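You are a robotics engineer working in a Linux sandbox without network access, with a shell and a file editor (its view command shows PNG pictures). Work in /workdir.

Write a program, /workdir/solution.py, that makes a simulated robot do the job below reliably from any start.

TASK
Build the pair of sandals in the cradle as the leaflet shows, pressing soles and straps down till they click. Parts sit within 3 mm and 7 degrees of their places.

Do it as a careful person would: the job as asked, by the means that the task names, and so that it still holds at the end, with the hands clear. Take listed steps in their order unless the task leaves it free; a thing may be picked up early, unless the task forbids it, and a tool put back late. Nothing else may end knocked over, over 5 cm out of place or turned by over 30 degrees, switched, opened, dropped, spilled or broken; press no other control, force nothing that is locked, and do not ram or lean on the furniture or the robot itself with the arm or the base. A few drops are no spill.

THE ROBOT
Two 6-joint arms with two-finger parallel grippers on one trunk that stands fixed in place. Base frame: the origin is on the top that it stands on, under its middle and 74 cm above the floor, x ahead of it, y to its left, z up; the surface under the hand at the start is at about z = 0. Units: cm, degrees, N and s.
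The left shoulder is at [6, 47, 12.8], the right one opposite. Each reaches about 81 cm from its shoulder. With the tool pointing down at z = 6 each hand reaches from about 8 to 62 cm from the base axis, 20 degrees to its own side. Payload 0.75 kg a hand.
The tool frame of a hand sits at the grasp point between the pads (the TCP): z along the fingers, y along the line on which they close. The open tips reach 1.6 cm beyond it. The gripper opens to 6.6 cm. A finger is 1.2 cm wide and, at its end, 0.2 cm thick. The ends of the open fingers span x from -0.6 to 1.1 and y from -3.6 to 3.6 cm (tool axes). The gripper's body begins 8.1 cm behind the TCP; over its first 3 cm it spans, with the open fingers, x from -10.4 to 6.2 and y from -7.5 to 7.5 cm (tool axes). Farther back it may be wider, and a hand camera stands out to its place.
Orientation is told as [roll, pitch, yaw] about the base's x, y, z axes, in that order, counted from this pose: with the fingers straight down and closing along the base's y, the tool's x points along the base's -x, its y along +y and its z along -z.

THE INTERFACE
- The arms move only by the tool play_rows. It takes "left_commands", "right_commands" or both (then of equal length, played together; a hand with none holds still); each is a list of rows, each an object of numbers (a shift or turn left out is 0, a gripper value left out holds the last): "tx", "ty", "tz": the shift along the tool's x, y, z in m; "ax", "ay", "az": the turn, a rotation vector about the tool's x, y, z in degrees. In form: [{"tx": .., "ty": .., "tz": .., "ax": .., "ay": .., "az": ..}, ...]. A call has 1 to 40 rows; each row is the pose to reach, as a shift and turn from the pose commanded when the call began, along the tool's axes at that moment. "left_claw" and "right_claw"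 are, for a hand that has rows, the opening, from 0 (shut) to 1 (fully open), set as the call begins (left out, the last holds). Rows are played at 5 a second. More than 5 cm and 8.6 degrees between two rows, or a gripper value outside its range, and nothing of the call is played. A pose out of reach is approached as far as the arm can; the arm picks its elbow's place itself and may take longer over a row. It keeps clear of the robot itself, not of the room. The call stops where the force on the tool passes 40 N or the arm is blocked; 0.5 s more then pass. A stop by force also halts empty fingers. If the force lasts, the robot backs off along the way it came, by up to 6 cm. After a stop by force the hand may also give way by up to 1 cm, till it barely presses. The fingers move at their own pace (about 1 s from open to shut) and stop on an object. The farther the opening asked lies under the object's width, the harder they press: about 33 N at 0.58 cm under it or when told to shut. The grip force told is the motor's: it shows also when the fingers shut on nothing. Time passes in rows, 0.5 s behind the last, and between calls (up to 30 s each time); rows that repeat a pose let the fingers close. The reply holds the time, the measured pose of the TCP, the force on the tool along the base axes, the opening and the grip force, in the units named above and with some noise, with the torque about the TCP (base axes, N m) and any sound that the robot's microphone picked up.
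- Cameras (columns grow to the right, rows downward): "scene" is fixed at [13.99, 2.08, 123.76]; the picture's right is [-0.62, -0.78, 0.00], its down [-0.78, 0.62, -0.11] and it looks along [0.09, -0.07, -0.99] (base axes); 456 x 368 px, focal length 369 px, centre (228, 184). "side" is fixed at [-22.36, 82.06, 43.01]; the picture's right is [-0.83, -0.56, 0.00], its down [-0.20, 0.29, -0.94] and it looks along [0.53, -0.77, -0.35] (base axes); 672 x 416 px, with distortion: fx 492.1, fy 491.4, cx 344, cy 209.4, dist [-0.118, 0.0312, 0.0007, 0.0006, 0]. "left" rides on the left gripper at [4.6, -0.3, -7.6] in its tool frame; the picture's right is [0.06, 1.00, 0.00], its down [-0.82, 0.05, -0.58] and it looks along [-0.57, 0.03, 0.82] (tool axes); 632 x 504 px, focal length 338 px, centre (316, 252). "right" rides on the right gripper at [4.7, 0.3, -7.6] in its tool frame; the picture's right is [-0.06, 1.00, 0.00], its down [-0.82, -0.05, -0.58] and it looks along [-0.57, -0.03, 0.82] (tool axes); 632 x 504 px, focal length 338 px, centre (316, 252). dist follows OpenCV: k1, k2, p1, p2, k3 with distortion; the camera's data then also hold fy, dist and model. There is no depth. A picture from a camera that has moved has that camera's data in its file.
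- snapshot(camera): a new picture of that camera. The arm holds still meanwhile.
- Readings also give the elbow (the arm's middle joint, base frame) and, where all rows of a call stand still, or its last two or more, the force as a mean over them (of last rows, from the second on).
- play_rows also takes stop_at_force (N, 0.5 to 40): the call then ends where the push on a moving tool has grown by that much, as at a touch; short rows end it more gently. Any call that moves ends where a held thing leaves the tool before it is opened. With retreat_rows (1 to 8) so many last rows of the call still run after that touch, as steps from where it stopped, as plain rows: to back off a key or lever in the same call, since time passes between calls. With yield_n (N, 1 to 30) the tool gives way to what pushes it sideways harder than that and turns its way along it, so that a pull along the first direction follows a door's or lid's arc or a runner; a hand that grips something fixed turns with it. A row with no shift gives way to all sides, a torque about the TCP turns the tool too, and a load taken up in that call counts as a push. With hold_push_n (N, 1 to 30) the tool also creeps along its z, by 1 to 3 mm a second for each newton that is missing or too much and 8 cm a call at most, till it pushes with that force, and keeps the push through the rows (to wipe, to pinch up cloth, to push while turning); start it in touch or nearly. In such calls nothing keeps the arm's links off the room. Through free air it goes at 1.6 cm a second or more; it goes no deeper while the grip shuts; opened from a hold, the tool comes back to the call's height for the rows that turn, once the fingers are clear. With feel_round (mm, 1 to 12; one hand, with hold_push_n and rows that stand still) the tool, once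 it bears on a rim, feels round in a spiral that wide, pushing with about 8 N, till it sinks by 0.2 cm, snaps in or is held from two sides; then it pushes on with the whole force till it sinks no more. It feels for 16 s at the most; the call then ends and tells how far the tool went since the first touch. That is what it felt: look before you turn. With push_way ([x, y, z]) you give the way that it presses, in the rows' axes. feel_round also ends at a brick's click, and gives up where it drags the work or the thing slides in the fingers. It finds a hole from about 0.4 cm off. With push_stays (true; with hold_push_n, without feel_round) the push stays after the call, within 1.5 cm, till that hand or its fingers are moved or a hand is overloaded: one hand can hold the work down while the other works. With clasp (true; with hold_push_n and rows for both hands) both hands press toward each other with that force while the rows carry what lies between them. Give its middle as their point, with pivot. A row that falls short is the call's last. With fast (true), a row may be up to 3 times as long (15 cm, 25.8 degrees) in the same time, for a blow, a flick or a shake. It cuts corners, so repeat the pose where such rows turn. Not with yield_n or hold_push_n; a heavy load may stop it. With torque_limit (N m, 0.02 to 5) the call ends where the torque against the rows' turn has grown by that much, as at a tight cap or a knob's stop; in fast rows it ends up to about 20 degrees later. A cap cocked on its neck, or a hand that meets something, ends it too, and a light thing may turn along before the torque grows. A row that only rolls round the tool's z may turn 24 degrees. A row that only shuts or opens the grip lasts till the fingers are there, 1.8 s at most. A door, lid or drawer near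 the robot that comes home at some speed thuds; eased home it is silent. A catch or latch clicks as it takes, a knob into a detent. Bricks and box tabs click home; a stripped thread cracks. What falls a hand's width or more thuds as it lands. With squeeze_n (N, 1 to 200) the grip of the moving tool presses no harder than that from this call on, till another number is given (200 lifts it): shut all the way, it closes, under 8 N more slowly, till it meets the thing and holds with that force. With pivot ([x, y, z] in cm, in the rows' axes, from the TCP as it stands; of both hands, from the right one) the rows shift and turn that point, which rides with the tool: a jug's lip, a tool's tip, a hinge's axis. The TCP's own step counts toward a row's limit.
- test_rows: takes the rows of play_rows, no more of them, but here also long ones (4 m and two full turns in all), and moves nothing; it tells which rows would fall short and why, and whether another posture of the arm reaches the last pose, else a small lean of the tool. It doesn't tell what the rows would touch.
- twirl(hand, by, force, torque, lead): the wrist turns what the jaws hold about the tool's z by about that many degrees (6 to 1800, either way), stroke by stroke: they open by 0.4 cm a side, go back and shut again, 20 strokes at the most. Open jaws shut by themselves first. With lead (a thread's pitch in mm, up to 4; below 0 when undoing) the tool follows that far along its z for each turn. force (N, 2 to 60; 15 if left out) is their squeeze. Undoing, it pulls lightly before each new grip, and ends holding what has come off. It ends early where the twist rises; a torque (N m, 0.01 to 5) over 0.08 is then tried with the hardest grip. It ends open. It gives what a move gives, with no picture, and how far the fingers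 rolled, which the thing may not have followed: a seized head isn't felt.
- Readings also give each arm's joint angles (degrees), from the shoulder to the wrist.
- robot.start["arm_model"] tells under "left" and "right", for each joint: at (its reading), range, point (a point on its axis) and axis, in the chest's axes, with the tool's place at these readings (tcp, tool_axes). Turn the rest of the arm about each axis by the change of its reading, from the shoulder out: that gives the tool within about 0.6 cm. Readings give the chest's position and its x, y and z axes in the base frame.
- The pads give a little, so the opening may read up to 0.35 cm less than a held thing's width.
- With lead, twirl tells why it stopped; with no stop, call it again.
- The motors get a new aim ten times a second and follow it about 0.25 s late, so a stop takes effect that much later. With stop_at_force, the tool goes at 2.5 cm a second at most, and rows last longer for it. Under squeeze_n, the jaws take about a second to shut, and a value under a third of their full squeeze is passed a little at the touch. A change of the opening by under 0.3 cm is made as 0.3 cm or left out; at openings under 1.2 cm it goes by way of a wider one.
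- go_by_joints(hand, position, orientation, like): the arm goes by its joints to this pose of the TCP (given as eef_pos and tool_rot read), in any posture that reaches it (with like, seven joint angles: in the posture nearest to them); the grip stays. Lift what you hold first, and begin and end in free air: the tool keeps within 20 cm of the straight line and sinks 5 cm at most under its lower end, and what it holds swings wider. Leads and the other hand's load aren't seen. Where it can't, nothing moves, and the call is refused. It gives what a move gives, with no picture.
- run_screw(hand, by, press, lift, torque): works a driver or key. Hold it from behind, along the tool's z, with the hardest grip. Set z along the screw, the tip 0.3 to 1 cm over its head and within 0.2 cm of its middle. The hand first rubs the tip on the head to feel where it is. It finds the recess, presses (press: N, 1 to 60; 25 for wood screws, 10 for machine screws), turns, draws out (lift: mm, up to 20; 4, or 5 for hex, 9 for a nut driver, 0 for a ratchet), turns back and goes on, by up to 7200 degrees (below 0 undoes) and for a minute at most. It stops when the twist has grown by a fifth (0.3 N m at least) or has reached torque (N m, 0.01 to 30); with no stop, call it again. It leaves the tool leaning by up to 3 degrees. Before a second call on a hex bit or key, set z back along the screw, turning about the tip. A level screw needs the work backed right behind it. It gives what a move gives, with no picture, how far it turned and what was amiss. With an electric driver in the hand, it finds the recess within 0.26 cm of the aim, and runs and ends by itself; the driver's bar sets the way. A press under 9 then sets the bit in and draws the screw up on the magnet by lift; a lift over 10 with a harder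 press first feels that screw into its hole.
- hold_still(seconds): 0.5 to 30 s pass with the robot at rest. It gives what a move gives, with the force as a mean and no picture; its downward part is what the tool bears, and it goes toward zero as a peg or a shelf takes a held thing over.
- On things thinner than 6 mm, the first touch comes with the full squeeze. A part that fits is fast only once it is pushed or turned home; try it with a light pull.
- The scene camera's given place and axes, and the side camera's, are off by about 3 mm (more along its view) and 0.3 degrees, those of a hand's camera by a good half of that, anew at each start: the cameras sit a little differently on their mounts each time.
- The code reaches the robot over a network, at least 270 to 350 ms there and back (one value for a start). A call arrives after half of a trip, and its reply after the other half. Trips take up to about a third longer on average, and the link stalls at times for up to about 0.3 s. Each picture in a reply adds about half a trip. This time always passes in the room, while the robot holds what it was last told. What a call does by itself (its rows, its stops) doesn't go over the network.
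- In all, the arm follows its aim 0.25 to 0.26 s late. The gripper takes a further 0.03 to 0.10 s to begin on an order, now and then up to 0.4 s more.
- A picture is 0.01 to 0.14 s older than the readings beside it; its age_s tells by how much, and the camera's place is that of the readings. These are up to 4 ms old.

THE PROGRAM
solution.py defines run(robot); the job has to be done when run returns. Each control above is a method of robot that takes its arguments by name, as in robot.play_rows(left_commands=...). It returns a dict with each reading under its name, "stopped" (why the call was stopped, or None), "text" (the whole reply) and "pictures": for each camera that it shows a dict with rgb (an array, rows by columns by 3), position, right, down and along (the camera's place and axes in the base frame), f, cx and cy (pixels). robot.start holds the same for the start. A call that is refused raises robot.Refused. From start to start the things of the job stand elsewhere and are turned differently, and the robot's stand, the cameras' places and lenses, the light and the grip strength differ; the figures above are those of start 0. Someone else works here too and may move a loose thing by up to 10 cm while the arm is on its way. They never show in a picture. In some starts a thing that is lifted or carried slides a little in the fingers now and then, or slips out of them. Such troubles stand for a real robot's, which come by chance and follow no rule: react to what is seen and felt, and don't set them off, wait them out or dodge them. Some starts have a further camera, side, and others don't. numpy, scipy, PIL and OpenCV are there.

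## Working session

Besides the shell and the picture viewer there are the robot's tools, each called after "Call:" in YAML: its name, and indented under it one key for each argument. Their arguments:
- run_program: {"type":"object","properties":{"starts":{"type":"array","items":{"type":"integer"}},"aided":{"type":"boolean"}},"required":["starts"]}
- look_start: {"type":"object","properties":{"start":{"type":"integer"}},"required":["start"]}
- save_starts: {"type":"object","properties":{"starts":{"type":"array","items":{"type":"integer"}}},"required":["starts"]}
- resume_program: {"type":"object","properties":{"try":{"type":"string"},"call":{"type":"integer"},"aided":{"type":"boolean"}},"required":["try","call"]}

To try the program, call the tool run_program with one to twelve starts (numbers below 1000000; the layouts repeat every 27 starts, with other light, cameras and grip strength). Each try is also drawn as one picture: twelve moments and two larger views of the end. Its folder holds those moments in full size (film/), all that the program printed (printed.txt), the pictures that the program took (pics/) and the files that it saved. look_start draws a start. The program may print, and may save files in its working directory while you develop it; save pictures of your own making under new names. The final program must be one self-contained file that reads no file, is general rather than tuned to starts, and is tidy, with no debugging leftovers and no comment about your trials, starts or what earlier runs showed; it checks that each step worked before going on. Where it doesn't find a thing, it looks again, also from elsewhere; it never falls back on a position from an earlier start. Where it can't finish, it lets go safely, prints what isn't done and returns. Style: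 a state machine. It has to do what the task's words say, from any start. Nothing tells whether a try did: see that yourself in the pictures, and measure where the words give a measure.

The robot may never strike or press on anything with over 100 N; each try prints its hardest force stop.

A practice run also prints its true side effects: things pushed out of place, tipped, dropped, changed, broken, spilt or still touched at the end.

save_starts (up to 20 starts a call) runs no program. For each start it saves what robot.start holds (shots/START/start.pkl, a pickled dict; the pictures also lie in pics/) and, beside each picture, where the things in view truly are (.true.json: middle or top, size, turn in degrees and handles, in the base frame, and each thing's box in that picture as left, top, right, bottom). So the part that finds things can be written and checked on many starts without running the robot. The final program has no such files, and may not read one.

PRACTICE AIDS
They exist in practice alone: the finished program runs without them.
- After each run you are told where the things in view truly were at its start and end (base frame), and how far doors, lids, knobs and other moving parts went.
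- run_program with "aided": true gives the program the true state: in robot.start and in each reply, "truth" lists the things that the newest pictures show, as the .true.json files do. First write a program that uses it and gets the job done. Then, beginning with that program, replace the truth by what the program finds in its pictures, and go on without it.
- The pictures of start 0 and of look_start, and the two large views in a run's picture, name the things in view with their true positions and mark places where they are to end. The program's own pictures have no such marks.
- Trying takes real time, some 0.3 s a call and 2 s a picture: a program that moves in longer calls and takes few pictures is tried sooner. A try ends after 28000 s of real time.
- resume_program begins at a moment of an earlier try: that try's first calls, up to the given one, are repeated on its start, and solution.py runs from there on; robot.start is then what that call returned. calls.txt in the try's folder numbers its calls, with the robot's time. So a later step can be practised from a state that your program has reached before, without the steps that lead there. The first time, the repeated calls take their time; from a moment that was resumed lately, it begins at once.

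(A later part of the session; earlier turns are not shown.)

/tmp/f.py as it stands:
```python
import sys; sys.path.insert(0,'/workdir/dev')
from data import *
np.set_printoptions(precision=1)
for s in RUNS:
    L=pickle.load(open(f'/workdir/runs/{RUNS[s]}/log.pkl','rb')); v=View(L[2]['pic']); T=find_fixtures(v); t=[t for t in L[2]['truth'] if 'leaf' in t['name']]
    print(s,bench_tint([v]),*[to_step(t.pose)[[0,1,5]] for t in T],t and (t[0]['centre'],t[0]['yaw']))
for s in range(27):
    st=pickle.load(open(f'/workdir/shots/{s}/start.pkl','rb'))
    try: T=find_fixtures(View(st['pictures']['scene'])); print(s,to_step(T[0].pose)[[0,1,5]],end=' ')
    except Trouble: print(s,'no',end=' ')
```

```bash
cd /workdir && cat src/e_kinds.py src/e_room.py src/f_sight.py
```

```text
from c_vision import *
# ------------------------------------------------------------------ the parts


@dataclass
class Pinch:
    """Where the pads can meet a part: the middle between them, with y along the line on which they close."""
    frame: np.ndarray
    width: float
    slants: range  # of the tool about that line, from the frame's -z
    cost: float = 0
    final: bool = False  # whether the part can be built in from this hold
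    tips: float = None  # the height of the fingertips above the part's foot, where that is to be kept


class Grasps:
    """All tool poses, in a part's axes, for some pinches."""

    def __init__(self, shape, pinches):
        hulls, rows = [ConvexHull(piece).equations for piece in FINGER], []
        for pinch in pinches:
            opening = min(pinch.width + 1.8, 6.6)
            for slant, roll in itertools.product(pinch.slants, (0, 180)):
                pose = pinch.frame @ spin(Y, -slant) @ DOWN @ spin(Z, roll) @ shift(*-PAD)
                if pinch.tips:
                    pose = raised(pose, pinch.tips - put(pose, FINGERTIP)[:, Z].min())
                points = put(inv(pose), shape.cloud[::len(shape.cloud) // 700 + 1])
                points[:, Y] = np.abs(points[:, Y])
                free = all(((points - [0, gap / 2, 0]) @ hull[:, :3].T + hull[:, 3]).max(1).min() > 0
                           for hull in hulls for gap in (pinch.width + 0.5, opening))
                if free and points[:, Z].min() > -5.2:
                    rows.append((pose, pinch.width, opening, pinch.cost, pinch.final))
        self.poses, self.widths, self.openings, self.costs, self.final = map(np.array, zip(*rows))


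@dataclass(eq=False)
class Kind:
    name: str
    shapes: dict  # by side: 1 is left, -1 right
    pinches: list  # on the left one
    rests: list  # the turns in which it can lie
    turns: np.ndarray  # the turns that leave it the same
    place: tuple  # where it belongs on the left sandal
    entry: float  # how far above its place it first touches
    squeeze: float
    clicks: bool

    @property
    def paint(self):
        return self.shapes[1].paint

    @property
    def handed(self):
        return self.shapes[1] is not self.shapes[-1]

    @cache
    def grasps(self, side):
        mirror = np.diag([1, side if self.handed else 1, 1, 1])
        return Grasps(self.shapes[side], [replace(pinch, frame=mirror @ pinch.frame @ mirror) for pinch in self.pinches])

    def offset(self, side):
        """Where it belongs in the axes of its sandal."""
        return shift(*np.multiply(self.place, [1, side, 1]))


SAME = np.eye(4)[None]
ALL_ROUND = range(-180, 180, 15)
SOLE_TOP = OUTSOLE + MIDSOLE


def sole(name, make, waists, tips, height, entry, squeeze, clicks):
    pinches = [Pinch(shift(x, y), width, slants, 0.8 * (k > 0) + cost, True, tips)
               for k, (x, y, width) in enumerate(waists) for slants, cost in (([0], 0), ([-14, 14], 0.15), ([-28, 28], 0.6))]
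    return Kind(name, {side: make(side) for side in (1, -1)}, pinches, [np.eye(4)], SAME, (0, 0, height), entry, squeeze, clicks)


def cushion():
    pinches = [Pinch(np.eye(4), 2.33, [slant], slant / 40, True, 1.0) for slant in (0, 15, 30, 48)]
    pinches.append(Pinch(shift(z=0.78) @ spin(X, 90), 1.57, [0], 2))
    return Kind("heel cushion", dict.fromkeys((1, -1), make_cushion()), pinches, [np.eye(4), spin(Y, 90)],
                spin(Z, np.arange(0, 360, 15)), (*POCKET, SOLE_TOP - 0.87), 0.87, 15, False)


def strap(name, shape, pinches, rests, turns):
    return Kind(name, dict.fromkeys((1, -1), shape), pinches, rests, turns, (*SLOTS[name][:2], SOLE_TOP - 0.96), 1.66, 20, True)


def arched(name, paint, height):
    line, normals = arch(name, 9)
    width = 2 * line[:, 0].max() + 0.26
    pinches = [Pinch(shift(x, 0, height), width, slants, cost + more, True) for x, cost in ((-0.1, 0), (-0.36, 0.6))
               for slants, more in (([0, 12, 24, 42, 48, 54], 0), ([35, 61], 0.3), ([68], 1))]
    pinches += [Pinch(shift(x, 0, z), width, range(75, 151, 15), 0.5 - x) for x in (-0.1, -0.36) for z in (1.2, 2.2)]
    pinches += [Pinch(shift(-0.2, *point) @ spin(X, np.degrees(np.arctan2(normal[1], normal[0]))), 0.28, range(45, 136, 15), 1)
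                for point, normal in zip(line[::2], normals[::2])]
    pinches.append(Pinch(shift(z=line[4, 1] - 0.2) @ spin(Z, 90), 1.55, range(-45, 46, 15), 1.5))
    return strap(name, make_arch(name, paint), pinches, [spin(Y, 90), np.eye(4)], spin(Z, [0, 180]))


def heel_strap():
    pinches = [Pinch(shift(z=4.2), 4.31, [slant], abs(slant + 8) / 40, True) for slant in range(-32, 25, 8)]
    pinches += [Pinch(shift(z=z), 4.31, ALL_ROUND, 0.5) for z in (1.2, 4.4)]
    pinches += [Pinch(shift(0, y, z) @ spin(Z, turn), width, ALL_ROUND, 1.5)
                for y in (-2.024, 2.024) for z in (1.5, 4.5) for turn, width in ((0, 0.27), (90, 1.34))]
    pinches.append(Pinch(shift(LOOP[-1][X], 0, 4.5) @ spin(Z, 90), 0.26, ALL_ROUND, 1.5))
    return strap("heel strap", make_heel_strap(), pinches, [spin(Y, -44.5), spin(X, 180), spin(X, 90), spin(X, -90), spin(Y, 90)], SAME)


WAISTS = [(-2.37, 0.19, 4.98), (-4.1, 0.13, 5.0), (-0.9, 0.24, 5.16)]
KINDS = [sole("outsole", make_outsole, WAISTS, 0.18, 0, 0.5, 12, False),
         sole("cork midsole", make_midsole, WAISTS, 0.35, OUTSOLE, 0.75, 25, True),
         cushion(),
         sole("footbed", make_footbed, [(-2.37, 0.19, 4.88), (-0.68, 0.215, 3.61), (-3.95, 0.14, 3.55)], 0.15, SOLE_TOP, 0.7, 13, True),
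         arched("toe strap", YELLOW, 2.65), arched("middle strap", ORANGE, 2.9), arched("ankle strap", RED, 3.35), heel_strap()]


@dataclass(eq=False)
class Thing:
    shape: Shape
    pose: np.ndarray
    kind: Kind = None
    side: int = 0
    fits: dict = None  # by side: the pose, and how many edge points show and fit
    weight: float = 0  # how much speaks for it

    @property
    def middle(self):
        return put(self.pose, self.shape.middle)

    def take_side(self, side):
        self.side, self.shape, self.pose = side, self.kind.shapes[side], self.fits[side][0]
from e_kinds import *
from d_arm import *
# ----------------------------------------------------------------- obstacles

CELL = 0.25
MAP_X, MAP_Y = np.arange(-45, 95, CELL), np.arange(-90, 90, CELL)
MARGINS = ((0.25, 0.1), (0.9, 0.7), (1.8, 1.6))
PARK = np.array([0, -35, 110, 0, 105, 0.0])
POISE, STAND_OFF = 1.7, 5
NOTHING = np.zeros((0, 3))
UPPER_ARM, FOREARM = grid([-3.5], [-4, 4], [22, 33.5]), grid([-4, 5, 14, 23, 32], [-4, 4], [-3.5, 3.5])
# Changes of shoulder and elbow that lift the hand or draw it in, for the way round an obstacle.
DETOURS = [np.array([0, lift, bend, 0, 0, 0]) for lift, bend in
           ((0, 0), (-4, 0), (-8, 2), (-12, 14), (-15, 2), (4, -14), (-26, 30), (-26, 10), (12, -30), (-42, 44), (-42, 15))]


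def room_heights(cradle, leaflet):
    """The heights of the walls, the leaflet, the next table and the robot's stand, cell by cell."""
    cells = level(grid(MAP_X, MAP_Y), 0)
    x, y = cells[:, X], cells[:, Y]
    on_bench, on_leaflet = put(inv(cradle.pose), cells), put(inv(leaflet.pose), cells)
    to_arm = np.hypot(x - 6, np.abs(y) - 47)
    heights = np.max([100 * ((on_bench[:, X] > BENCH_TO[X]) | (on_bench[:, Y] < BENCH_FROM[Y])),
                      3 * (on_bench[:, Y] > BENCH_TO[Y] + 2), 30 * (on_bench[:, Y] > BENCH_TO[Y] + 12),
                      np.interp(on_leaflet[:, X], *EASEL.T) * (np.abs(on_leaflet[:, Y]) < 21),
                      16 * (np.hypot(x, y) < 5.5), 100 * ((x < 3.5) & (np.abs(y) < 3.5)),
                      5 * (to_arm < 11), 17 * (to_arm < 8), 12 * ((x < 6) & (np.abs(np.abs(y) - 47) < 8))], 0)
    return heights.reshape(len(MAP_X), len(MAP_Y)).astype("f4")


def strain(postures):
    """0 in the middle of the joints' ranges, about 1 near their ends."""
    beyond = np.maximum([-120, -60, 45, -70, 40, -150] - postures, postures - [120, 45, 145, 70, 108, 150])
    return ((beyond.clip(0) / [30, 20, 22, 40, 13, 18]) ** 2).sum(-1)


def cells_of(points):
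    rows = np.rint((points[..., X] - MAP_X[0]) / CELL).astype(int).clip(0, len(MAP_X) - 1)
    return rows, np.rint((points[..., Y] - MAP_Y[0]) / CELL).astype(int).clip(0, len(MAP_Y) - 1)


def widen(heights, sideways, upward):
    size = 2 * round(sideways / CELL) + 1
    wide = cv2.dilate(heights, cv2.getStructuringElement(cv2.MORPH_ELLIPSE if size < 20 else cv2.MORPH_RECT, (size, size)))
    return wide + upward * (wide > 0)


class Obstacles:
    """What one arm has to keep clear of while the other is parked."""

    def __init__(self, arm, room, things, floor=0.0, doubt=0.0):
        heights = np.maximum(room, floor)
        heights[np.ix_(MAP_X < 35, np.abs(MAP_Y + 47 * arm.side) < 10)] = 100
        for thing in things:
            points = put(thing.pose, thing.shape.cloud)
            np.maximum.at(heights, cells_of(points), points[:, Z])
        self.arm, self.maps = arm, [widen(widen(heights, doubt, doubt), *margin) for margin in MARGINS]

    def touches(self, points):
        cells = cells_of(points)
        return [(points[..., Z] < heights[cells]).any(-1) for heights in self.maps]

    def crowding(self, postures, opening, cargo=NOTHING):
        """For each posture: 0 where the arm has room, more where it is tight, infinite where it would hit or can't go."""
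        cost = np.full(len(postures), np.inf)
        k = np.flatnonzero(((postures > LOWEST) & (postures < HIGHEST)).all(-1))
        links, tools = self.arm.links(postures[k]), self.arm.tool(postures[k])
        tips = put(tools, fingers(FINGER_SKIN, np.broadcast_to(opening, len(postures))[k]))
        tips = np.concatenate([tips, put(tools, cargo)], 1)
        bulk = np.concatenate([put(tools, BODY_SKIN), put(links[:, 1], UPPER_ARM), put(links[:, 2], FOREARM)], 1)
        (hit, near, close), (_, bumped, grazed) = self.touches(tips), self.touches(bulk)
        hit |= bumped | (bulk[..., Z] < 1).any(-1)
        for link, axis, radius in ((1, Z, 6), (2, X, 3.5)):
            local = put(inv(links[:, link]) @ tools, BODY_SKIN[BODY_SKIN[:, Z] > -14])
            local[..., axis] -= local[..., axis].clip(0, 30)
            hit |= ((local ** 2).sum(-1) < radius ** 2).any(-1)
        cost[k] = np.where(hit, np.inf, 1.0 * near + 0.3 * close + grazed)
        return cost

    def effort(self, tools, opening, cargo=NOTHING):
        """How hard it is to come down to these tool poses, after a look from farther back."""
        shape, tools = tools.shape[:-2], tools.reshape(-1, 4, 4)
        above = raised(tools, POISE)
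        postures = self.arm.solve(np.array([tools, raised(above, 2.2), above @ shift(z=-STAND_OFF)]))
        cost = np.where(((postures > LOWEST) & (postures < HIGHEST)).all((0, 2)), strain(postures).max(0), np.inf)
        opening = np.broadcast_to(opening, shape).ravel()
        for posture, weight, load in ((postures[0], 1, cargo), (postures[2], 0.5, NOTHING)):
            k = np.flatnonzero(np.isfinite(cost))
            cost[k] += weight * self.crowding(posture[k], opening[k], load)
        return cost.reshape(shape)

    def route(self, start, goal, opening, cargo=NOTHING):
        """Postures that lead from start to goal, as low and as directly as there is room for."""
        best, chosen = np.inf, None
        for rank, (i, j) in enumerate(sorted(np.ndindex(len(DETOURS), len(DETOURS)), key=lambda pair: sum(pair) + max(pair))):
            if best <= 0.05 * rank:
                break
            stops = [start, *np.clip([start + DETOURS[i], goal + DETOURS[j]], LOWEST + 1, HIGHEST - 1), goal]
            path = np.concatenate([np.linspace(a, b, int(np.abs((b - a) * [1, 1, 0.8, 0.4, 0.4, 0.25]).max() / 1.2) + 2)[1:]
                                   for a, b in zip(stops, stops[1:])])
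            costs = self.crowding(path, opening, cargo)
            leaving = (np.cumsum(np.isfinite(costs)) == 0) & (np.arange(len(path)) < 4)
            cost = np.where(leaving, 3, costs).sum() + 0.05 * rank
            if cost < best:
                best, chosen = cost, np.array(stops[1:])
        if chosen is None:
            raise Trouble(f"the {self.arm.hand} arm finds no free way")
        return chosen
from e_room import *
# ------------------------------------------------------------------ the bench


def find_fixtures(view):
    """The cradle, the two racks and the leaflet in the overview."""
    view.find_paints(bench_tint([view]))
    yaws = spin(Z, np.arange(-30, 31, 1.5))

    def find(shape, paints, against, spot, reach, least):
        scores = (np.isin(view.paints, paints) - np.where(view.paints == BENCH, 1, against * ~np.isin(view.paints, paints)))
        _, fit, pose = view.search(scores.astype("f4"), shape, yaws, np.array(spot, float), reach, 0.4)[0]
        if fit < least:
            raise Trouble("the cradle, a rack or the leaflet doesn't show")
        return Thing(shape, pose)

    cradle = find(CRADLE, [GREY, WHITE], 0, [32, 0, 0], 22, 0.5)
    racks = [find(RACKS[side], [CORK], 0, put(cradle.pose, [15, 28 * side, 0]), 10, 0.2) for side in (1, -1)]
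    leaflet = find(LEAFLET, [WHITE], 0.3, put(cradle.pose, [28, 0, 0]), 18, 0.3)
    return [cradle, *racks, find(LEAFLET, [WHITE], 0.3, leaflet.pose[:3, 3], 3, 0.3)]


def aimed(lens, target, distance, heading, slant, roll):
    """Tool poses whose camera looks at the target; slant counts from straight down."""
    camera = shift(*target) @ spin(Z, heading) @ spin(Y, -slant) @ spin(Z, roll + 90) @ DOWN @ shift(z=-distance)
    return camera @ inv(lens)


def spread(postures, count):
    """So many of the postures, as unlike one another as can be."""
    scaled = postures / [10, 20, 30, 30, 25, 50]
    chosen = [norm(scaled - np.median(scaled, 0), axis=1).argmin()]
    while len(chosen) < count:
        chosen.append(norm(scaled[:, None] - scaled[chosen], axis=2).min(1).argmax())
    return postures[chosen]


def tour(start, postures):
    left = list(postures)
    while left:
        start = left.pop(np.argmin([np.abs((posture - start) * [2, 1, 1, 0.6, 0.6, 0.5]).max() for posture in left]))
        yield start


def landmarks(view, scene):
    """Which shape of the scene shows most, some points of it, their pixels and how far these can be trusted."""
    turn = inv(view.swivel(scene))

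    def moved(step):
        return [[(shape, inv(to_pose(step)) @ turn @ pose) for shape, pose in scene]]

    step, counts = align([view], moved, [2, 2, 2, 4, 4, 4], (14, 10, 7, 4, 2))
    outlines = [view.outline(shape, pose, []) for shape, pose in moved(step)[0]]
    k = np.argmax([len(outline[0]) for outline in outlines])
    return k, outlines[k][0][::20], outlines[k][1][::20], 0.1 * (counts[0, 1] / (counts[0, 0] + 1)) ** 4


def calibrate(arms, close, wide, fixtures):
    """Fits the errors of the arms and the places of the fixtures to close and wide views. Tells if that worked."""
    starts = [thing.pose for thing in fixtures]
    slack = np.r_[np.tile([2] * 6 + [0.04, 0.07] + [0.15] * 3 + [0.3] * 3, 2), np.tile([1, 1, 1.5], len(fixtures))]

    def scenes(numbers, views=close):
        poses = [start @ flat(*step) for start, step in zip(starts, numbers[28:].reshape(-1, 3))]
        errors = dict(zip(arms, numbers[:28].reshape(2, 14)))
        backs = [inv(view.arm.tool(view.posture, errors[view.arm]) @ view.arm.lens) for view in views]
        return [[(thing.shape, back @ pose) for thing, pose in zip(fixtures, poses)] for back in backs]

    def misses(numbers):
        errors = [view.pixels(put(scene[k][1], points)) - pixels
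                  for view, scene, (k, points, pixels, _) in zip(close, scenes(numbers), marks)]
        return np.concatenate(errors).ravel(), np.repeat([mark[3] for mark in marks], [error.size for error in errors])

    guess = np.zeros(len(slack))
    for _ in range(3):
        marks = [landmarks(view, scene) for view, scene in zip(close, scenes(guess))]
        for scale in (60, 20, 6):
            guess = settle(misses, guess, slack, scale, 2)
        guess, counts = align(close, scenes, slack, (6, 3), guess)
        if np.percentile(counts[:, 1] / (counts[:, 0] + 1), 15) > 0.6:
            break
    else:
        return False
    guess, _ = align(close + wide, lambda numbers: scenes(numbers, close + wide), slack, (5, 2), guess)
    for arm, errors in zip(arms, guess[:28].reshape(2, 14)):
        arm.errors = errors
    for thing, step in zip(fixtures, guess[28:].reshape(-1, 3)):
        thing.pose = thing.pose @ flat(*step)
    for view in close + wide:
        view.camera = view.arm.tool(view.posture) @ view.arm.lens
    return True
```

```bash
cd /workdir && cat src/g_bench.py src/h_plan.py
```

```text
from f_sight import *
# ------------------------------------------------------- what is on the bench


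def share(votes):
    return votes[0] / (votes.sum() + 1e-6)


def evidence(view, paint, known):
    """For each pixel: 1 where the paint shows and no known thing accounts for it, -1 where its background shows."""
    table = np.zeros(UNSEEN + 1, "f4")
    table[[CORK, BROWN]] = -0.25 if paint in STRAP_PAINTS else -1
    table[[BENCH, WHITE]], table[GREY], table[paint] = -1, -0.5 * (paint != WHITE), 1
    scores = table[view.paints]
    for thing in known:
        if thing.shape.paint == paint:
            scores[view.silhouette(thing.shape, thing.pose, 2) & (scores > 0)] = 0
    return scores


class Witnesses:
    """The views that best show one spot, asked about a thing of one paint."""

    def __init__(self, views, spot, paint, known, count=6):
        def worth(view):
            near = view.shows(view.project(spot + grid([-2, 0, 2], [-2, 0, 2], [0.5]))).mean()
            return near * (put(inv(view.camera), spot)[Z] > 3) / norm(view.camera[:3, 3] - spot)

        self.views = sorted((view for view in views if worth(view) > 0.006), key=worth, reverse=True)[:count]
        self.scores = [evidence(view, paint, known) for view in self.views]
        self.distances = [cv2.distanceTransform((view.paints != paint).astype(np.uint8), cv2.DIST_L2, 5) for view in self.views]

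    def votes(self, shape, pose):
        """How many square centimetres of the silhouettes speak for the shape being there, and how many against."""
        votes = np.zeros(2)
        for view, scores in zip(self.views, self.scores):
            inside = cv2.erode(view.silhouette(shape, pose).astype(np.uint8), np.ones((2, 2), np.uint8))
            seen = scores[inside > 0] * (put(inv(view.camera) @ pose, shape.middle)[Z] / view.focal) ** 2
            votes += seen.clip(0).sum(), -seen.clip(None, 0).sum()
        return votes

    def contain(self, shape, pose):
        """Moves the shape till it lies within its paint in all the views."""
        points = shape.edges[::len(shape.edges) // 130 + 1]
        points = points[:, 0] - 0.05 * (points[:, 2] + points[:, 3])
        backs = [inv(view.camera) for view in self.views]

        def misses(step):
            placed, errors, weights = nudged(pose, step, shape.middle), [], []
            for view, back, scores, distances in zip(self.views, backs, self.scores, self.distances):
                seen = put(back @ placed, points)
                pixels = view.pixels(seen).astype("f4")[None]
                errors.append(cv2.remap(distances, pixels, None, cv2.INTER_LINEAR)[0] * seen[:, Z] / view.focal)
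                weights.append(cv2.remap(scores, pixels, None, cv2.INTER_NEAREST)[0] != 0)
            return np.concatenate(errors), 60.0 * np.concatenate(weights)

        step, lean = np.zeros(6), 15 if shape.paint in STRAP_PAINTS else 0.5
        for scale in (4, 1.5, 0.6, 0.3):
            step = settle(misses, step, np.array([2, 2, 1 if len(self.views) > 1 else 0.1, lean, lean, 25]), scale, 2)
        return nudged(pose, step, shape.middle)


def trace(views, shape, pose, others, slack=(0.4, 0.4, 0.3, 4, 4, 6), reaches=(5, 3, 2, 2)):
    """Lays the edges of a shape on those in the views. Returns its pose and how many edge points show and fit."""
    backs = [inv(view.camera) for view in views]

    def scenes(step):
        placed = nudged(pose, step, shape.middle)
        return [[(shape, back @ placed), *((other.shape, back @ other.pose) for other in others)] for back in backs]

    step, counts = align(views, scenes, slack, reaches, fitted=1)
    return nudged(pose, step, shape.middle), counts.sum(0)


def trace_lying(views, shape, pose, others):
    """Like trace, but a sole or a cushion is taken to lean only if that fits clearly better."""
    if shape.paint in STRAP_PAINTS:
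        return trace(views, shape, pose, others)
    steady = trace(views, shape, pose, others, (0.4, 0.4, 0.3, 0.05, 0.05, 6))
    leaning = trace(views, shape, steady[0], others, (0.4, 0.4, 0.5, 8, 8, 6), (8, 6, 4, 2, 2))
    return leaning if leaning[1][1] > steady[1][1] + 0.12 * steady[1][0] else steady


class Bench:
    """Where the fixtures, the loose parts and the parts that are built in are."""

    def __init__(self, fixtures):
        self.cradle, *self.racks, self.leaflet = fixtures
        self.loose, self.built = [], []
        self.room = room_heights(self.cradle, self.leaflet)
        self.sandals = {side: self.cradle.pose @ seat(side) for side in (1, -1)}

    @property
    def things(self):
        return [self.cradle, *self.racks, *self.built, *self.loose]

    def goal(self, kind, side):
        return self.sandals[side] @ kind.offset(side)

    def obstacles(self, arm, *without):
        return Obstacles(arm, self.room, [thing for thing in self.things if thing not in without])

    def near(self, spot, reach, but=None):
        return [thing for thing in self.things if thing is not but
                and norm(put(thing.pose, thing.shape.cloud[::9]) - spot, axis=1).min() < reach]

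    def holds(self, points, margin=0.0):
        local = put(inv(self.cradle.pose), points)[..., :2]
        return ((local > BENCH_FROM - margin) & (local < BENCH_TO + margin)).all(-1)

    def read(self, view):
        """Labels the view's paints, leaving out what is not on the bench."""
        view.find_paints(view.arm.tint)
        rows, columns = view.paints.shape
        coarse = grid(np.arange(0.5, rows, 2), np.arange(0.5, columns, 2))[:, ::-1]
        beyond = ~self.holds(view.spot(coarse, 0), -0.4).reshape((rows + 1) // 2, -1).repeat(2, 0).repeat(2, 1)
        view.paints[beyond[:rows, :columns] | view.blocked | view.silhouette(LEAFLET, self.leaflet.pose, 4)] = UNSEEN

    def blobs(self, views, paint, least):
        """The patches of a paint, the largest first, each with its view, its pixels and its area."""
        found = []
        for view in views:
            mask = cv2.morphologyEx((view.paints == paint).astype(np.uint8), cv2.MORPH_OPEN, np.ones((2, 2), np.uint8))
            for thing in self.things:
                if thing.shape.paint == paint or paint == WHITE and thing is self.cradle:
                    mask[view.silhouette(thing.shape, thing.pose, 4)] = 0
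            count, labels, stats, centres = cv2.connectedComponentsWithStats(mask)
            for k in np.flatnonzero(stats[1:, cv2.CC_STAT_AREA] > 60) + 1:
                depth = put(inv(view.camera), view.spot(centres[k], 0.8))[Z]
                area = stats[k, cv2.CC_STAT_AREA] * (depth / view.focal) ** 2
                if area > least and norm(view.spot(centres[k], 0.8) - view.camera[:3, 3]) < 58:
                    found.append((area / depth, view, np.argwhere(labels == k)[:, ::-1]))
        return [item[1:] for item in sorted(found, key=lambda item: -item[0])]

    def guesses(self, view, pixels, kinds, tilts):
        """The kinds and poses that could make a patch, the most likely first."""
        under = [put(thing.pose, thing.shape.corners)[:, Z].max() for thing in (self.cradle, *self.built)
                 if thing.shape.paint in (GREY, WHITE, CORK, BROWN)
                 and view.silhouette(thing.shape, thing.pose)[tuple(pixels.T[::-1])].mean() > 0.3]
        spot = view.spot(pixels.mean(0), max(under, default=0) + 0.8) - [0, 0, 0.8]
        scores, found = evidence(view, kinds[0].paint, self.things), []
        for kind in kinds:
            shape, (cell, pace) = kind.shapes[1], (0.3, 6) if kind.handed else (0.16, 12)
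            for rest in resting(shape, *[tilt @ turn for turn in kind.rests for tilt in tilts]):
                matches = view.search(scores, shape, spin(Z, np.arange(0, 360, pace)) @ rest, spot,
                                      0.5 * np.ptp(shape.corners, axis=0).max(), cell)
                other = next(match for match in matches if apart(match[2], matches[0][2])[1] > 80)
                found += [(match[0], kind, match[2]) for match in (matches[0], other)]
        found.sort(key=lambda item: -item[0])
        return [(kind, pose) for strength, kind, pose in found[:8] if strength > 0.55 * found[0][0]]

    def identify(self, views, view, pixels, kinds):
        """The part that makes a patch, if any does."""
        spot = view.spot(pixels.mean(0), 0.8)
        witnesses, others = Witnesses(views, spot, kinds[0].paint, self.things), self.near(spot, 14)
        best = np.array([0, 1.0]), None
        for tilts in (SAME, np.r_[spin(X, [-35, 35]), spin(Y, [-35, 35])])[:1 if kinds[0].handed else 2]:
            for kind, pose in self.guesses(view, pixels, kinds, tilts) if witnesses.views else []:
                part = Thing(kind.shapes[1], witnesses.contain(kind.shapes[1], pose), kind)
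                best = max(best, (witnesses.votes(part.shape, part.pose), part), key=lambda item: item[0] @ [1, -2])
            if share(best[0]) > 0.88 or share(best[0]) < 0.4:
                break
        votes, part = best
        if share(votes) < 0.75 or view.silhouette(part.shape, part.pose, 3)[tuple(pixels.T[::-1])].mean() < 0.3:
            return None
        part.fits = {side: trace_lying(witnesses.views, shape, part.pose, others)
                     for side, shape in part.kind.shapes.items() if part.kind.handed or side > 0}
        part.take_side(max(part.fits, key=lambda side: part.fits[side][1][1]))
        part.weight = votes @ [1, -2]
        return part if part.fits[part.side][1] @ [-0.5, 1] > 0 else None

    def take_stock(self, views):
        """Brings the list of loose parts up to date with what these views show."""
        for view in views:
            self.read(view)
        unseen = []
        for part in list(self.loose):
            votes = Witnesses(views, part.middle, part.kind.paint, []).votes(part.shape, part.pose)
            if votes.sum() < 2:
                unseen.append(part)
            elif share(votes) < 0.6:
                self.loose.remove(part)
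        for paint in dict.fromkeys(kind.paint for kind in KINDS):
            kinds, new = [kind for kind in KINDS if kind.paint == paint and len(self.of(kind, self.built)) < 2], []
            patience = 6
            for view, pixels in self.blobs(views, paint, 14 if kinds[0].handed else 1.2) if kinds else []:
                known = any(view.silhouette(part.shape, part.pose, 4)[tuple(pixels.T[::-1])].mean() > 0.6 for part in new)
                if patience and not known:
                    part = self.identify(views, view, pixels, kinds)
                    patience -= not part
                    if part:
                        new.append(part)
                        self.loose.append(part)
            for kind in kinds:
                self.weed(kind, self.of(kind, new), self.of(kind, unseen))

    def weed(self, kind, new, unseen):
        """Keeps no more than a pair of a kind, and of soles a left and a right one."""
        while len(self.of(kind, self.things)) > 2:
            moved = [part for part in unseen if min(norm(part.middle - other.middle) for other in new) < 14]
            extra = moved[0] if moved else min(self.of(kind, self.loose), key=lambda part: part.weight)
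            self.loose.remove(extra)
            new, unseen = [part for part in new if part is not extra], [part for part in unseen if part is not extra]
        pair = self.of(kind, self.things)
        if kind.handed and new and len(pair) == 2 and pair[0].side == pair[1].side:
            unsure = min(new, key=lambda part: abs(part.fits[1][1][1] - part.fits[-1][1][1]))
            unsure.take_side(-unsure.side)

    @staticmethod
    def of(kind, things):
        return [thing for thing in things if thing.kind is kind]
from g_bench import *
# ------------------------------------------------------------------ planning


@dataclass
class Move:
    """One arm takes one part to a pose: into the sandal of a side or, with no side, onto the bench."""
    cost: float
    arm: Arm
    part: Thing
    turn: np.ndarray  # one of the part's turns, after which the grasp counts
    grasp: np.ndarray
    width: float
    opening: float
    target: np.ndarray
    side: int = 0


def cheapest(moves):
    return min((move for move in moves if move and move.cost < np.inf), key=lambda move: move.cost, default=None)


def grounded(part):
    """The part's pose, with the foot on the bench where it was seen about there."""
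    lowest = put(part.pose, part.shape.corners)[:, Z].min()
    return raised(part.pose, -lowest) if lowest < 0.35 else part.pose


def release(width):
    return np.minimum(width + 1.1, 6.6)


class Planner:
    """Finds moves for one part on the bench as it is, leaving some other parts out of account."""

    def __init__(self, bench, arms, part, without=()):
        self.bench, self.arms, self.part, self.kind = bench, arms, part, part.kind
        self.obstacles = {arm: bench.obstacles(arm, part, *without) for arm in arms}
        self.grasps = self.kind.grasps(part.side)
        self.holds = self.kind.turns[:, None] @ self.grasps.poses
        self.picks = {arm: self.efforts(arm, grounded(part), slice(None), self.grasps.openings) + self.grasps.costs for arm in arms}

    def efforts(self, arm, poses, which, openings):
        """By pose, turn and grasp: how hard it is for the arm to hold the part there. The pads must close about level."""
        tools = poses[..., None, None, :, :] @ self.holds[:, which]
        lean = np.abs(tools[..., Z, Y])
        tools = np.where(((lean < 0.6) & (tools[..., Z, Z] < -0.3))[..., None, None], tools, np.nan)
        return self.obstacles[arm].effort(tools, openings[which]) + 4 * lean

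    @cache
    def seatings(self, arm, side):
        """By turn and grasp: how hard it is to build the part in."""
        efforts = np.full(self.holds.shape[:2], np.inf)
        final = self.grasps.final
        efforts[:, final] = self.efforts(arm, self.bench.goal(self.kind, side), final, release(self.grasps.widths))
        return 1.5 * efforts

    def move(self, cost, arm, k, target, side=0):
        grasps = self.grasps
        return Move(cost, arm, self.part, self.kind.turns[self.picks[arm][:, k].argmin()], grasps.poses[k], grasps.widths[k],
                    grasps.openings[k], target, side)

    def build_in(self, side):
        moves = []
        for arm in self.arms:
            costs = self.picks[arm].min(0) + self.seatings(arm, side).min(0)
            k = costs.argmin()
            target = self.bench.goal(self.kind, side) @ self.kind.turns[self.seatings(arm, side)[:, k].argmin()]
            moves.append(self.move(costs[k], arm, k, target, side))
        return cheapest(moves)

    def free_spots(self):
        """Places on the bench with room for the part, the handiest first."""
        taken = self.obstacles[self.arms[0]].maps[0].clip(None, self.obstacles[self.arms[1]].maps[0]) > 0
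        room = cv2.distanceTransform((~taken).astype(np.uint8), cv2.DIST_L2, 5) * CELL
        spots = level(grid(np.arange(4, 70, 3.0), np.arange(-66, 67, 3.0)), 0)
        spots = spots[self.bench.holds(spots, -8) & (room[cells_of(spots)] > 4.5)]
        costs = (0.03 * norm(spots - self.part.middle, axis=1) + 0.03 * norm(spots - self.bench.cradle.middle, axis=1)
                 - 0.15 * room[cells_of(spots)].clip(0, 9))
        return spots[costs.argsort()], np.sort(costs) - costs.min(initial=np.inf)

    def lay_aside(self, side):
        """A move to a free place from which the part can best be built in on that side."""
        best, shape = None, self.part.shape
        cloud = shape.cloud[::len(shape.cloud) // 200 + 1]
        usable = {arm: np.flatnonzero(np.isfinite(self.picks[arm].min(0))) for arm in self.arms}
        usable = {arm: ks[self.picks[arm].min(0)[ks].argsort()[:24]] for arm, ks in usable.items() if len(ks)}
        for rank, rest in enumerate(resting(shape, *self.kind.rests[:2]) if usable else []):
            for tried, (spot, detour) in enumerate(zip(*self.free_spots())):
                if best and (best.cost < 3 * rank + detour + 2.5 or tried > 40 and best.cost < 20) or tried > 120:
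                    break
                poses = shift(*spot) @ spin(Z, np.arange(0, 360, 20)) @ rest
                poses = poses[~self.obstacles[self.arms[0]].touches(raised_points(put(poses, cloud)))[2]]
                onward = np.full(len(poses), 20.0)
                for arm in self.arms:
                    seating = self.seatings(arm, side).min(0)
                    ks = np.flatnonzero(np.isfinite(seating))
                    costs = self.efforts(arm, poses, ks, self.grasps.openings).min(1) + (seating + self.grasps.costs)[ks]
                    onward = np.minimum(onward, costs.min(1, initial=np.inf))
                poses, onward = poses[onward.argsort()[:8]], np.sort(onward)[:8]
                for arm, ks in usable.items() if len(poses) else ():
                    costs = (self.efforts(arm, poses, ks, release(self.grasps.widths)) + self.picks[arm].min(0)[ks]
                             + onward[:, None, None] + detour + 3 * rank)
                    i, turn, k = np.unravel_index(costs.argmin(), costs.shape)
                    best = cheapest([best, self.move(costs.min(), arm, ks[k], poses[i] @ self.kind.turns[turn])])
        return best


def raised_points(points):
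    return points + [0, 0, 0.01]
```

```bash
cd /workdir && for f in collect rig data stock plan sheet; do echo "#### $f"; cat dev/$f.py; done; cat solution.py; ls runs
```

```text
#### collect
import sys,pickle,time; sys.path[:0]=['/workdir/src','/workdir/dev']
from f_sight import *
from rig import Rig
furniture=find_fixtures
def calib_views(arm,T,obs):
    g=grid([22,32],np.arange(-180,180,30),[0,18,36],np.arange(-90,91,45))
    out=[]
    for thing,n in((T[0],6),(T[1 if arm.side>0 else 2],3)):
        q=arm.solve(aimed(arm.lens,thing.pose[:3,3],*g.T)); q=q[(q[:,4]>35)&(np.abs(q[:,3])<80)&(np.abs(q[:,5])<140)]; q=q[obs.crowding(q,6.6)==0]
        out+=list(spread(q,n))
    return out
def hand_mask(arm,v,opening):
    for p in [f for piece in FINGER for f in np.split(fingers(piece,opening),2)]:
        c=put(inv(arm.lens),p)
        if c[:,2].min()>.5: v.block(c)
def cover(arm,v,obs,spots,need,leaflet):
    g=grid([14,22,30,38,46,54],np.arange(-110,111,12),[0,20],[-40,0,40])
    R=spin(Z,g[:,1]); tool=shift(*arm.shoulder[:2],24)@R@shift(g[:,0])@spin(Y,g[:,2])@spin(Z,g[:,3])@DOWN
    q=arm.solve(tool); q=q[obs.crowding(q,6.6)==0]; C=arm.tool(q)@arm.lens; seen=[]
    for c in C:
        p=put(inv(c),spots); px=v.pixels(p); ok=v.shows(px)&(np.abs(px-v.centre)<[270,215]).all(1)&(norm(p,axis=1)<48)
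        ok[ok]=~leaflet.shape.hides(put(inv(leaflet.pose),c[:3,3]),put(inv(leaflet.pose),spots[ok])); seen.append(ok)
    seen=np.array(seen); out=[]; cnt=np.zeros(len(spots))
    while True:
        gain=seen@np.where(cnt==0,1,np.where(cnt<need,.4,0))
        for k in out: gain[norm(C[:,:3,3]-C[k,:3,3],axis=1)<7]=0
        if gain.max()<3: break
        out.append(gain.argmax()); cnt+=seen[out[-1]]
    return q[out],cnt
def bench_spots(T,room):
    s=put(T[0].pose,level(grid(np.arange(BENCH_FROM[0]+5,BENCH_TO[0],3.),np.arange(BENCH_FROM[1]+1,BENCH_TO[1],3.)),0))
    return s[(widen(room,1)[cells_of(s)]==0)&(s[:,0]>-2)]
def run(robot):
    b=Rig(robot); arms=[Arm(b,'left'),Arm(b,'right')]; V={}
    try:
        for a in arms:
            v=View(robot.start['pictures'][a.hand]); a.told=inv(a.nominal(a.posture))@v.camera; a.lens,ok=fit_lens(v,a.told,6.6); hand_mask(a,v,6.6); V[a.hand]=v
            b.log.append(dict(cam=a.hand,tag='start',pic=robot.start['pictures'][a.hand],told=a.told,lens=a.lens))
        for a in arms: a.anchor(); a.follow([PARK])
        T=furniture(View(b.snap('scene','scene')['pic'])); room=room_heights(T[0],T[3]); S=bench_spots(T,room)
        for a in arms:
            obs=Obstacles(a,room,[],5,3); q=calib_views(a,T,obs); q2,cnt=cover(a,V[a.hand],obs,S[(S[:,1]-T[0].pose[1,3])*a.side>0],2,T[3])
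            print(a.hand,len(q2),np.bincount(cnt.astype(int)))
            for tag,qs in(('cal',q),('survey',q2)):
                for p in tour(a.posture,qs): a.follow(obs.route(a.posture,p,6.6)); b.snap(a.hand,tag)
            a.follow(obs.route(a.posture,PARK,6.6))
    finally: b.save()
if __name__=='__main__':
    np.set_printoptions(precision=0,suppress=True,linewidth=200)
    st=pickle.load(open('/workdir/shots/0/start.pkl','rb'))
    class R: start=st
    b=Link(R); t0=time.time(); T=furniture(View(st['pictures']['scene'])); room=room_heights(T[0],T[3]); S=bench_spots(T,room)
    for h in('left','right'):
        a=Arm(b,h); v=View(st['pictures'][h]); a.told=inv(a.nominal(a.posture))@v.camera; a.lens,ok=fit_lens(v,a.told,6.6); hand_mask(a,v,6.6)
        obs=Obstacles(a,room,[],5,3); print(time.time()-t0); q=calib_views(a,T,obs); print(np.c_[np.array(q),a.tool(np.array(q))[:,:3,3]],time.time()-t0)
        q2,cnt=cover(a,v,obs,S[(S[:,1]-T[0].pose[1,3])*a.side>0],2,T[3]); print(np.c_[q2,a.tool(q2)[:,:3,3]],np.bincount(cnt.astype(int)),time.time()-t0)
        p0=PARK
        for p in [*tour(PARK,q),*tour(PARK,q2),PARK]: r=obs.route(p0,p,6.6); print((r[0]-p0)[1:3],(r[1]-p)[1:3],end=';'); p0=p
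        print(time.time()-t0, v.blocked.mean())
#### rig
import sys,pickle; sys.path[:0]=['/workdir/src']
from d_arm import *
import d_arm
np.set_printoptions(precision=2,suppress=True,linewidth=200)
class Rig(Link):
    def __init__(s,robot): super().__init__(robot); s.log=[]; s.n=0
    def call(s,c,**k):
        r=super().call(c,**k); s.n+=1
        if r.get('heard'): print('  heard',s.n,r['heard'])
        return r
    def snap(s,c,tag=''):
        r=s.call('snapshot',camera=c)
        s.log.append(dict(cam=c,tag=tag,pic=r['pictures'][c],read={k:v for k,v in s.readings.items() if k not in('pictures','text','truth')},truth=r.get('truth'))); return s.log[-1]
    def save(s): pickle.dump(s.log,open('log.pkl','wb'))
def cal0(b):
    Xs,m=pickle.load(open('/workdir/dev/cal0.pkl','rb')); out=[]
    for h in('left','right'):
        a=Arm(b,h); x=Xs[h]; s=-a.side; a.errors=np.r_[x[:6]*[s,1,1,s,1,s],x[7],x[8]+.065,x[12:]]; a.lens=m[h][1]; out.append(a)
    return out
def swing(a,M,opening=None):
    q0=a.posture; q=a.solve(M); A=a.pose; n=int(max(np.abs(q-q0).max()/4,apart(A,M)[0]/2.5))+1
    P=a.tool(np.linspace(q0,q,n+1)[1:]); P[:,2,3]=np.maximum(P[:,2,3],min(A[2,3],M[2,3])); a.follow(a.solve(P),opening)
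def say(a,tag,M):
    P=a.pose; print(a.link.n,tag,P[:3,3]-M[:3,3],to_step(P@inv(M))[3:],'F',a.reading('contact_force'),a.reading('opening'))
def tr(e,name,near=(0,0)):
    c=[t for t in e['truth'] if name in t['name']]
    return min(c,key=lambda t:norm(np.array(t['centre'][:2])-near[:2]))
def tell(e,name,near): t=tr(e,name,near); print('   ',t['name'],t['centre'],t['yaw'],t['tilt']); return t
def look(target,dist,az,el,roll=0):
    R=spin(Z,az)@spin(Y,-el)@spin(Z,roll)@spin(Y,35)@DOWN; c=np.array(target)-dist*R[:3,:3]@[-.57,0,.82]
    return shift(*(c-R[:3,:3]@[4.65,0,-7.6]))@R
#### data
import sys,pickle,time,glob; sys.path[:0]=['/workdir/src','/workdir/dev']
from collect import *
np.set_printoptions(precision=2,suppress=True,linewidth=220)
RUNS={3:'017_start3',**{s:f'018_start{s}' for s in(1,5,8,12,14,15,16,23)}}
def load(s):
    L=pickle.load(open(f'/workdir/runs/{RUNS[s]}/log.pkl','rb')); arms={}; views=[]; truth={}
    for e in L:
        for t in e.get('truth') or []: truth[t['name'],tuple(t['centre'])]=t
        if e['tag']=='start': a=arms[e['cam']]=Arm(None,e['cam']); a.told,a.lens=e['told'],e['lens']
        elif e['tag']=='scene': scene=View(e['pic'])
        else:
            v=View(e['pic']); a=v.arm=arms[e['cam']]; v.posture=a.invert(v.camera@inv(a.told)); v.camera=a.tool(v.posture)@a.lens; v.tag=e['tag']; hand_mask(a,v,6.6); views.append(v)
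    return arms,scene,views,list(truth.values())
def overlay(v,bodies,scale=1):
    im=np.ascontiguousarray(v.image[...,::-1].clip(0,255).astype('u1')); im=cv2.resize(im,None,fx=scale,fy=scale); sc=[(s,inv(v.camera)@p) for s,p in bodies]
    for s,p in sc:
        for q in v.outline(s,p,sc)[1]: cv2.circle(im,tuple(np.rint((q+.5)*scale-.5).astype(int).tolist()),1 if scale>=1 else 0,(0,255,0),-1)
    return im[::-1,::-1]
def show(ims,cols,out='a'):
    ims=list(ims)
    while len(ims)%cols: ims.append(ims[0]*0)
    cv2.imwrite(f'/workdir/pics/{out}.png',np.vstack([np.hstack(ims[k:k+cols]) for k in range(0,len(ims),cols)]))
def loadcal(s):
    arms,scene,views,truth=load(s); E,P=pickle.load(open('/workdir/dev/cals.pkl','rb'))[s]
    for a,e in zip(arms.values(),E): a.errors=e
    for v in views: v.camera=v.arm.tool(v.posture)@v.arm.lens
    return arms,views,[Thing(sh,p) for n,sh,p in zip(('cradle','rack','rack','leaflet'),(CRADLE,RACKS[1],RACKS[-1],LEAFLET),P)],truth
PAL=np.array([(255,255,255),(100,180,230),(40,70,130),(255,160,0),(0,255,255),(0,110,255),(0,0,255),(90,50,20),(90,90,90),(0,0,0)],'u1')
def paint_all(arms,views):
    for a in arms.values():
        V=[v for v in views if v.arm is a]; a.tint=bench_tint(V)
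        for v in V: v.find_paints(a.tint)
def labels(v,scale): return cv2.resize(PAL[np.where(v.blocked,9,v.paints)],None,fx=scale,fy=scale,interpolation=cv2.INTER_AREA)[::-1,::-1]
#### stock
import sys; sys.path.insert(0,'/workdir/dev')
from data import *
from g_bench import *
def report(B,truth,verbose=False):
    D=[]
    for th in B.loose:
        nm=({1:'left ',-1:'right '}[th.side] if th.kind.handed else '')+th.kind.name
        t=min((t for t in truth if nm==t['name']),key=lambda t:norm(t['centre']-th.middle)); tilt=np.degrees(np.arccos(th.pose[2,2])); d=th.middle-t['centre']; D.append(d)
        if verbose or norm(d-np.median(D,0))>.4 or abs(tilt-t['tilt'])>4 or th.fits[th.side][1]@[-.65,1]<0: print(f"  {nm:18} {th.weight:.0f}",d,f"tilt {tilt:.0f}/{t['tilt']}",{k:f'{f[1][1]/f[1][0]:.2f}' for k,f in th.fits.items()})
    print('  found',len(B.loose),np.mean(D,0),np.std(D,0))
if __name__=='__main__':
  out={}
  for s in eval(sys.argv[1]):
    arms,views,T,truth=loadcal(s); paint_all(arms,views); t0=time.time(); B=Bench(T); B.take_stock(views); print('start',s,round(time.time()-t0,1)); report(B,truth,len(sys.argv)>2)
    out[s]=[(KINDS.index(t.kind),t.side,t.pose) for t in B.loose]
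  if len(out)>5: pickle.dump(out,open('/workdir/dev/stocks.pkl','wb'))
#### plan
import sys; sys.path.insert(0,'/workdir/dev')
from data import *
from h_plan import *
np.set_printoptions(precision=0)
def bench_of(s):
    E,P=pickle.load(open('/workdir/dev/cals.pkl','rb'))[s]; arms=[Arm(None,'left'),Arm(None,'right')]
    for a,e in zip(arms,E): a.errors=e
    B=Bench([Thing(sh,p) for sh,p in zip((CRADLE,RACKS[1],RACKS[-1],LEAFLET),P)])
    B.loose=[Thing(KINDS[k].shapes[sd],p,KINDS[k],sd) for k,sd,p in pickle.load(open('/workdir/dev/stocks.pkl','rb'))[s]]
    return B,arms
def desc(m):
    if not m: return '-'
    q0,q1=m.arm.solve(np.array([m.part.pose@m.turn@m.grasp,m.target@m.grasp])); z=m.grasp[:3,2]
    return f"{m.cost:.1f} {m.arm.hand[0]} w{m.width:.1f} b{np.degrees(np.arctan2(z[0],-z[2])):.0f} {q0} {q1} {m.target[:2,3] if not m.side else ''}"
if __name__=='__main__':
  for k in KINDS: g=k.grasps(1); print(k.name,len(g.poses),g.final.sum(),end='; ')
  for s in eval(sys.argv[1]):
    B,arms=bench_of(s); print('\nstart',s)
    for kind in KINDS:
        for part,side in zip(sorted(B.of(kind,B.loose),key=lambda t:-t.side if kind.handed else -t.middle[1]),(1,-1)):
            t0=time.time(); P=Planner(B,arms,part); m=P.build_in(side); line=f'{kind.name:13}{side:2} {part.middle} '+desc(m)
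            if not m or m.cost>7: line+=' | '+desc(P.lay_aside(side))
            print(line,round(time.time()-t0,1)); B.loose.remove(part); B.built.append(Thing(part.shape,B.goal(kind,side),kind,side))
#### sheet
import pickle,sys,cv2,numpy as np
def load(run): return pickle.load(open(f'/workdir/runs/{run}/log.pkl','rb'))
def sheet(L,ids,cols=3,scale=1.0,out='/workdir/pics/a.png'):
    ims=[]
    for i in ids:
        im=cv2.rotate(np.ascontiguousarray(L[i]['pic']['rgb'][...,::-1]),cv2.ROTATE_180)
        im=cv2.resize(im,(int(632*scale),int(504*scale)),interpolation=cv2.INTER_CUBIC if scale>1 else cv2.INTER_AREA)
        cv2.putText(im,f"{i} {L[i]['tag']}",(5,20),0,0.6,(0,255,255),2); ims.append(im)
    while len(ims)%cols: ims.append(ims[0]*0)
    cv2.imwrite(out,np.vstack([np.hstack(ims[k:k+cols]) for k in range(0,len(ims),cols)]))
if __name__=='__main__':
    sheet(load(sys.argv[1]),eval(sys.argv[2]),int(sys.argv[3]),float(sys.argv[4]))
import sys; sys.path.insert(0,'/workdir/dev')
from collect import run
003_start0
004_start0
005_start0
006_start0
006_start1
006_start2
007_start0
008_start0
009_start0
010_start0
011_start0
012_start0
013_start0
014_start0
015_start0
016_start3
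017_start3
018_start1
018_start12
018_start14
018_start15
018_start16
018_start23
018_start5
018_start8
```

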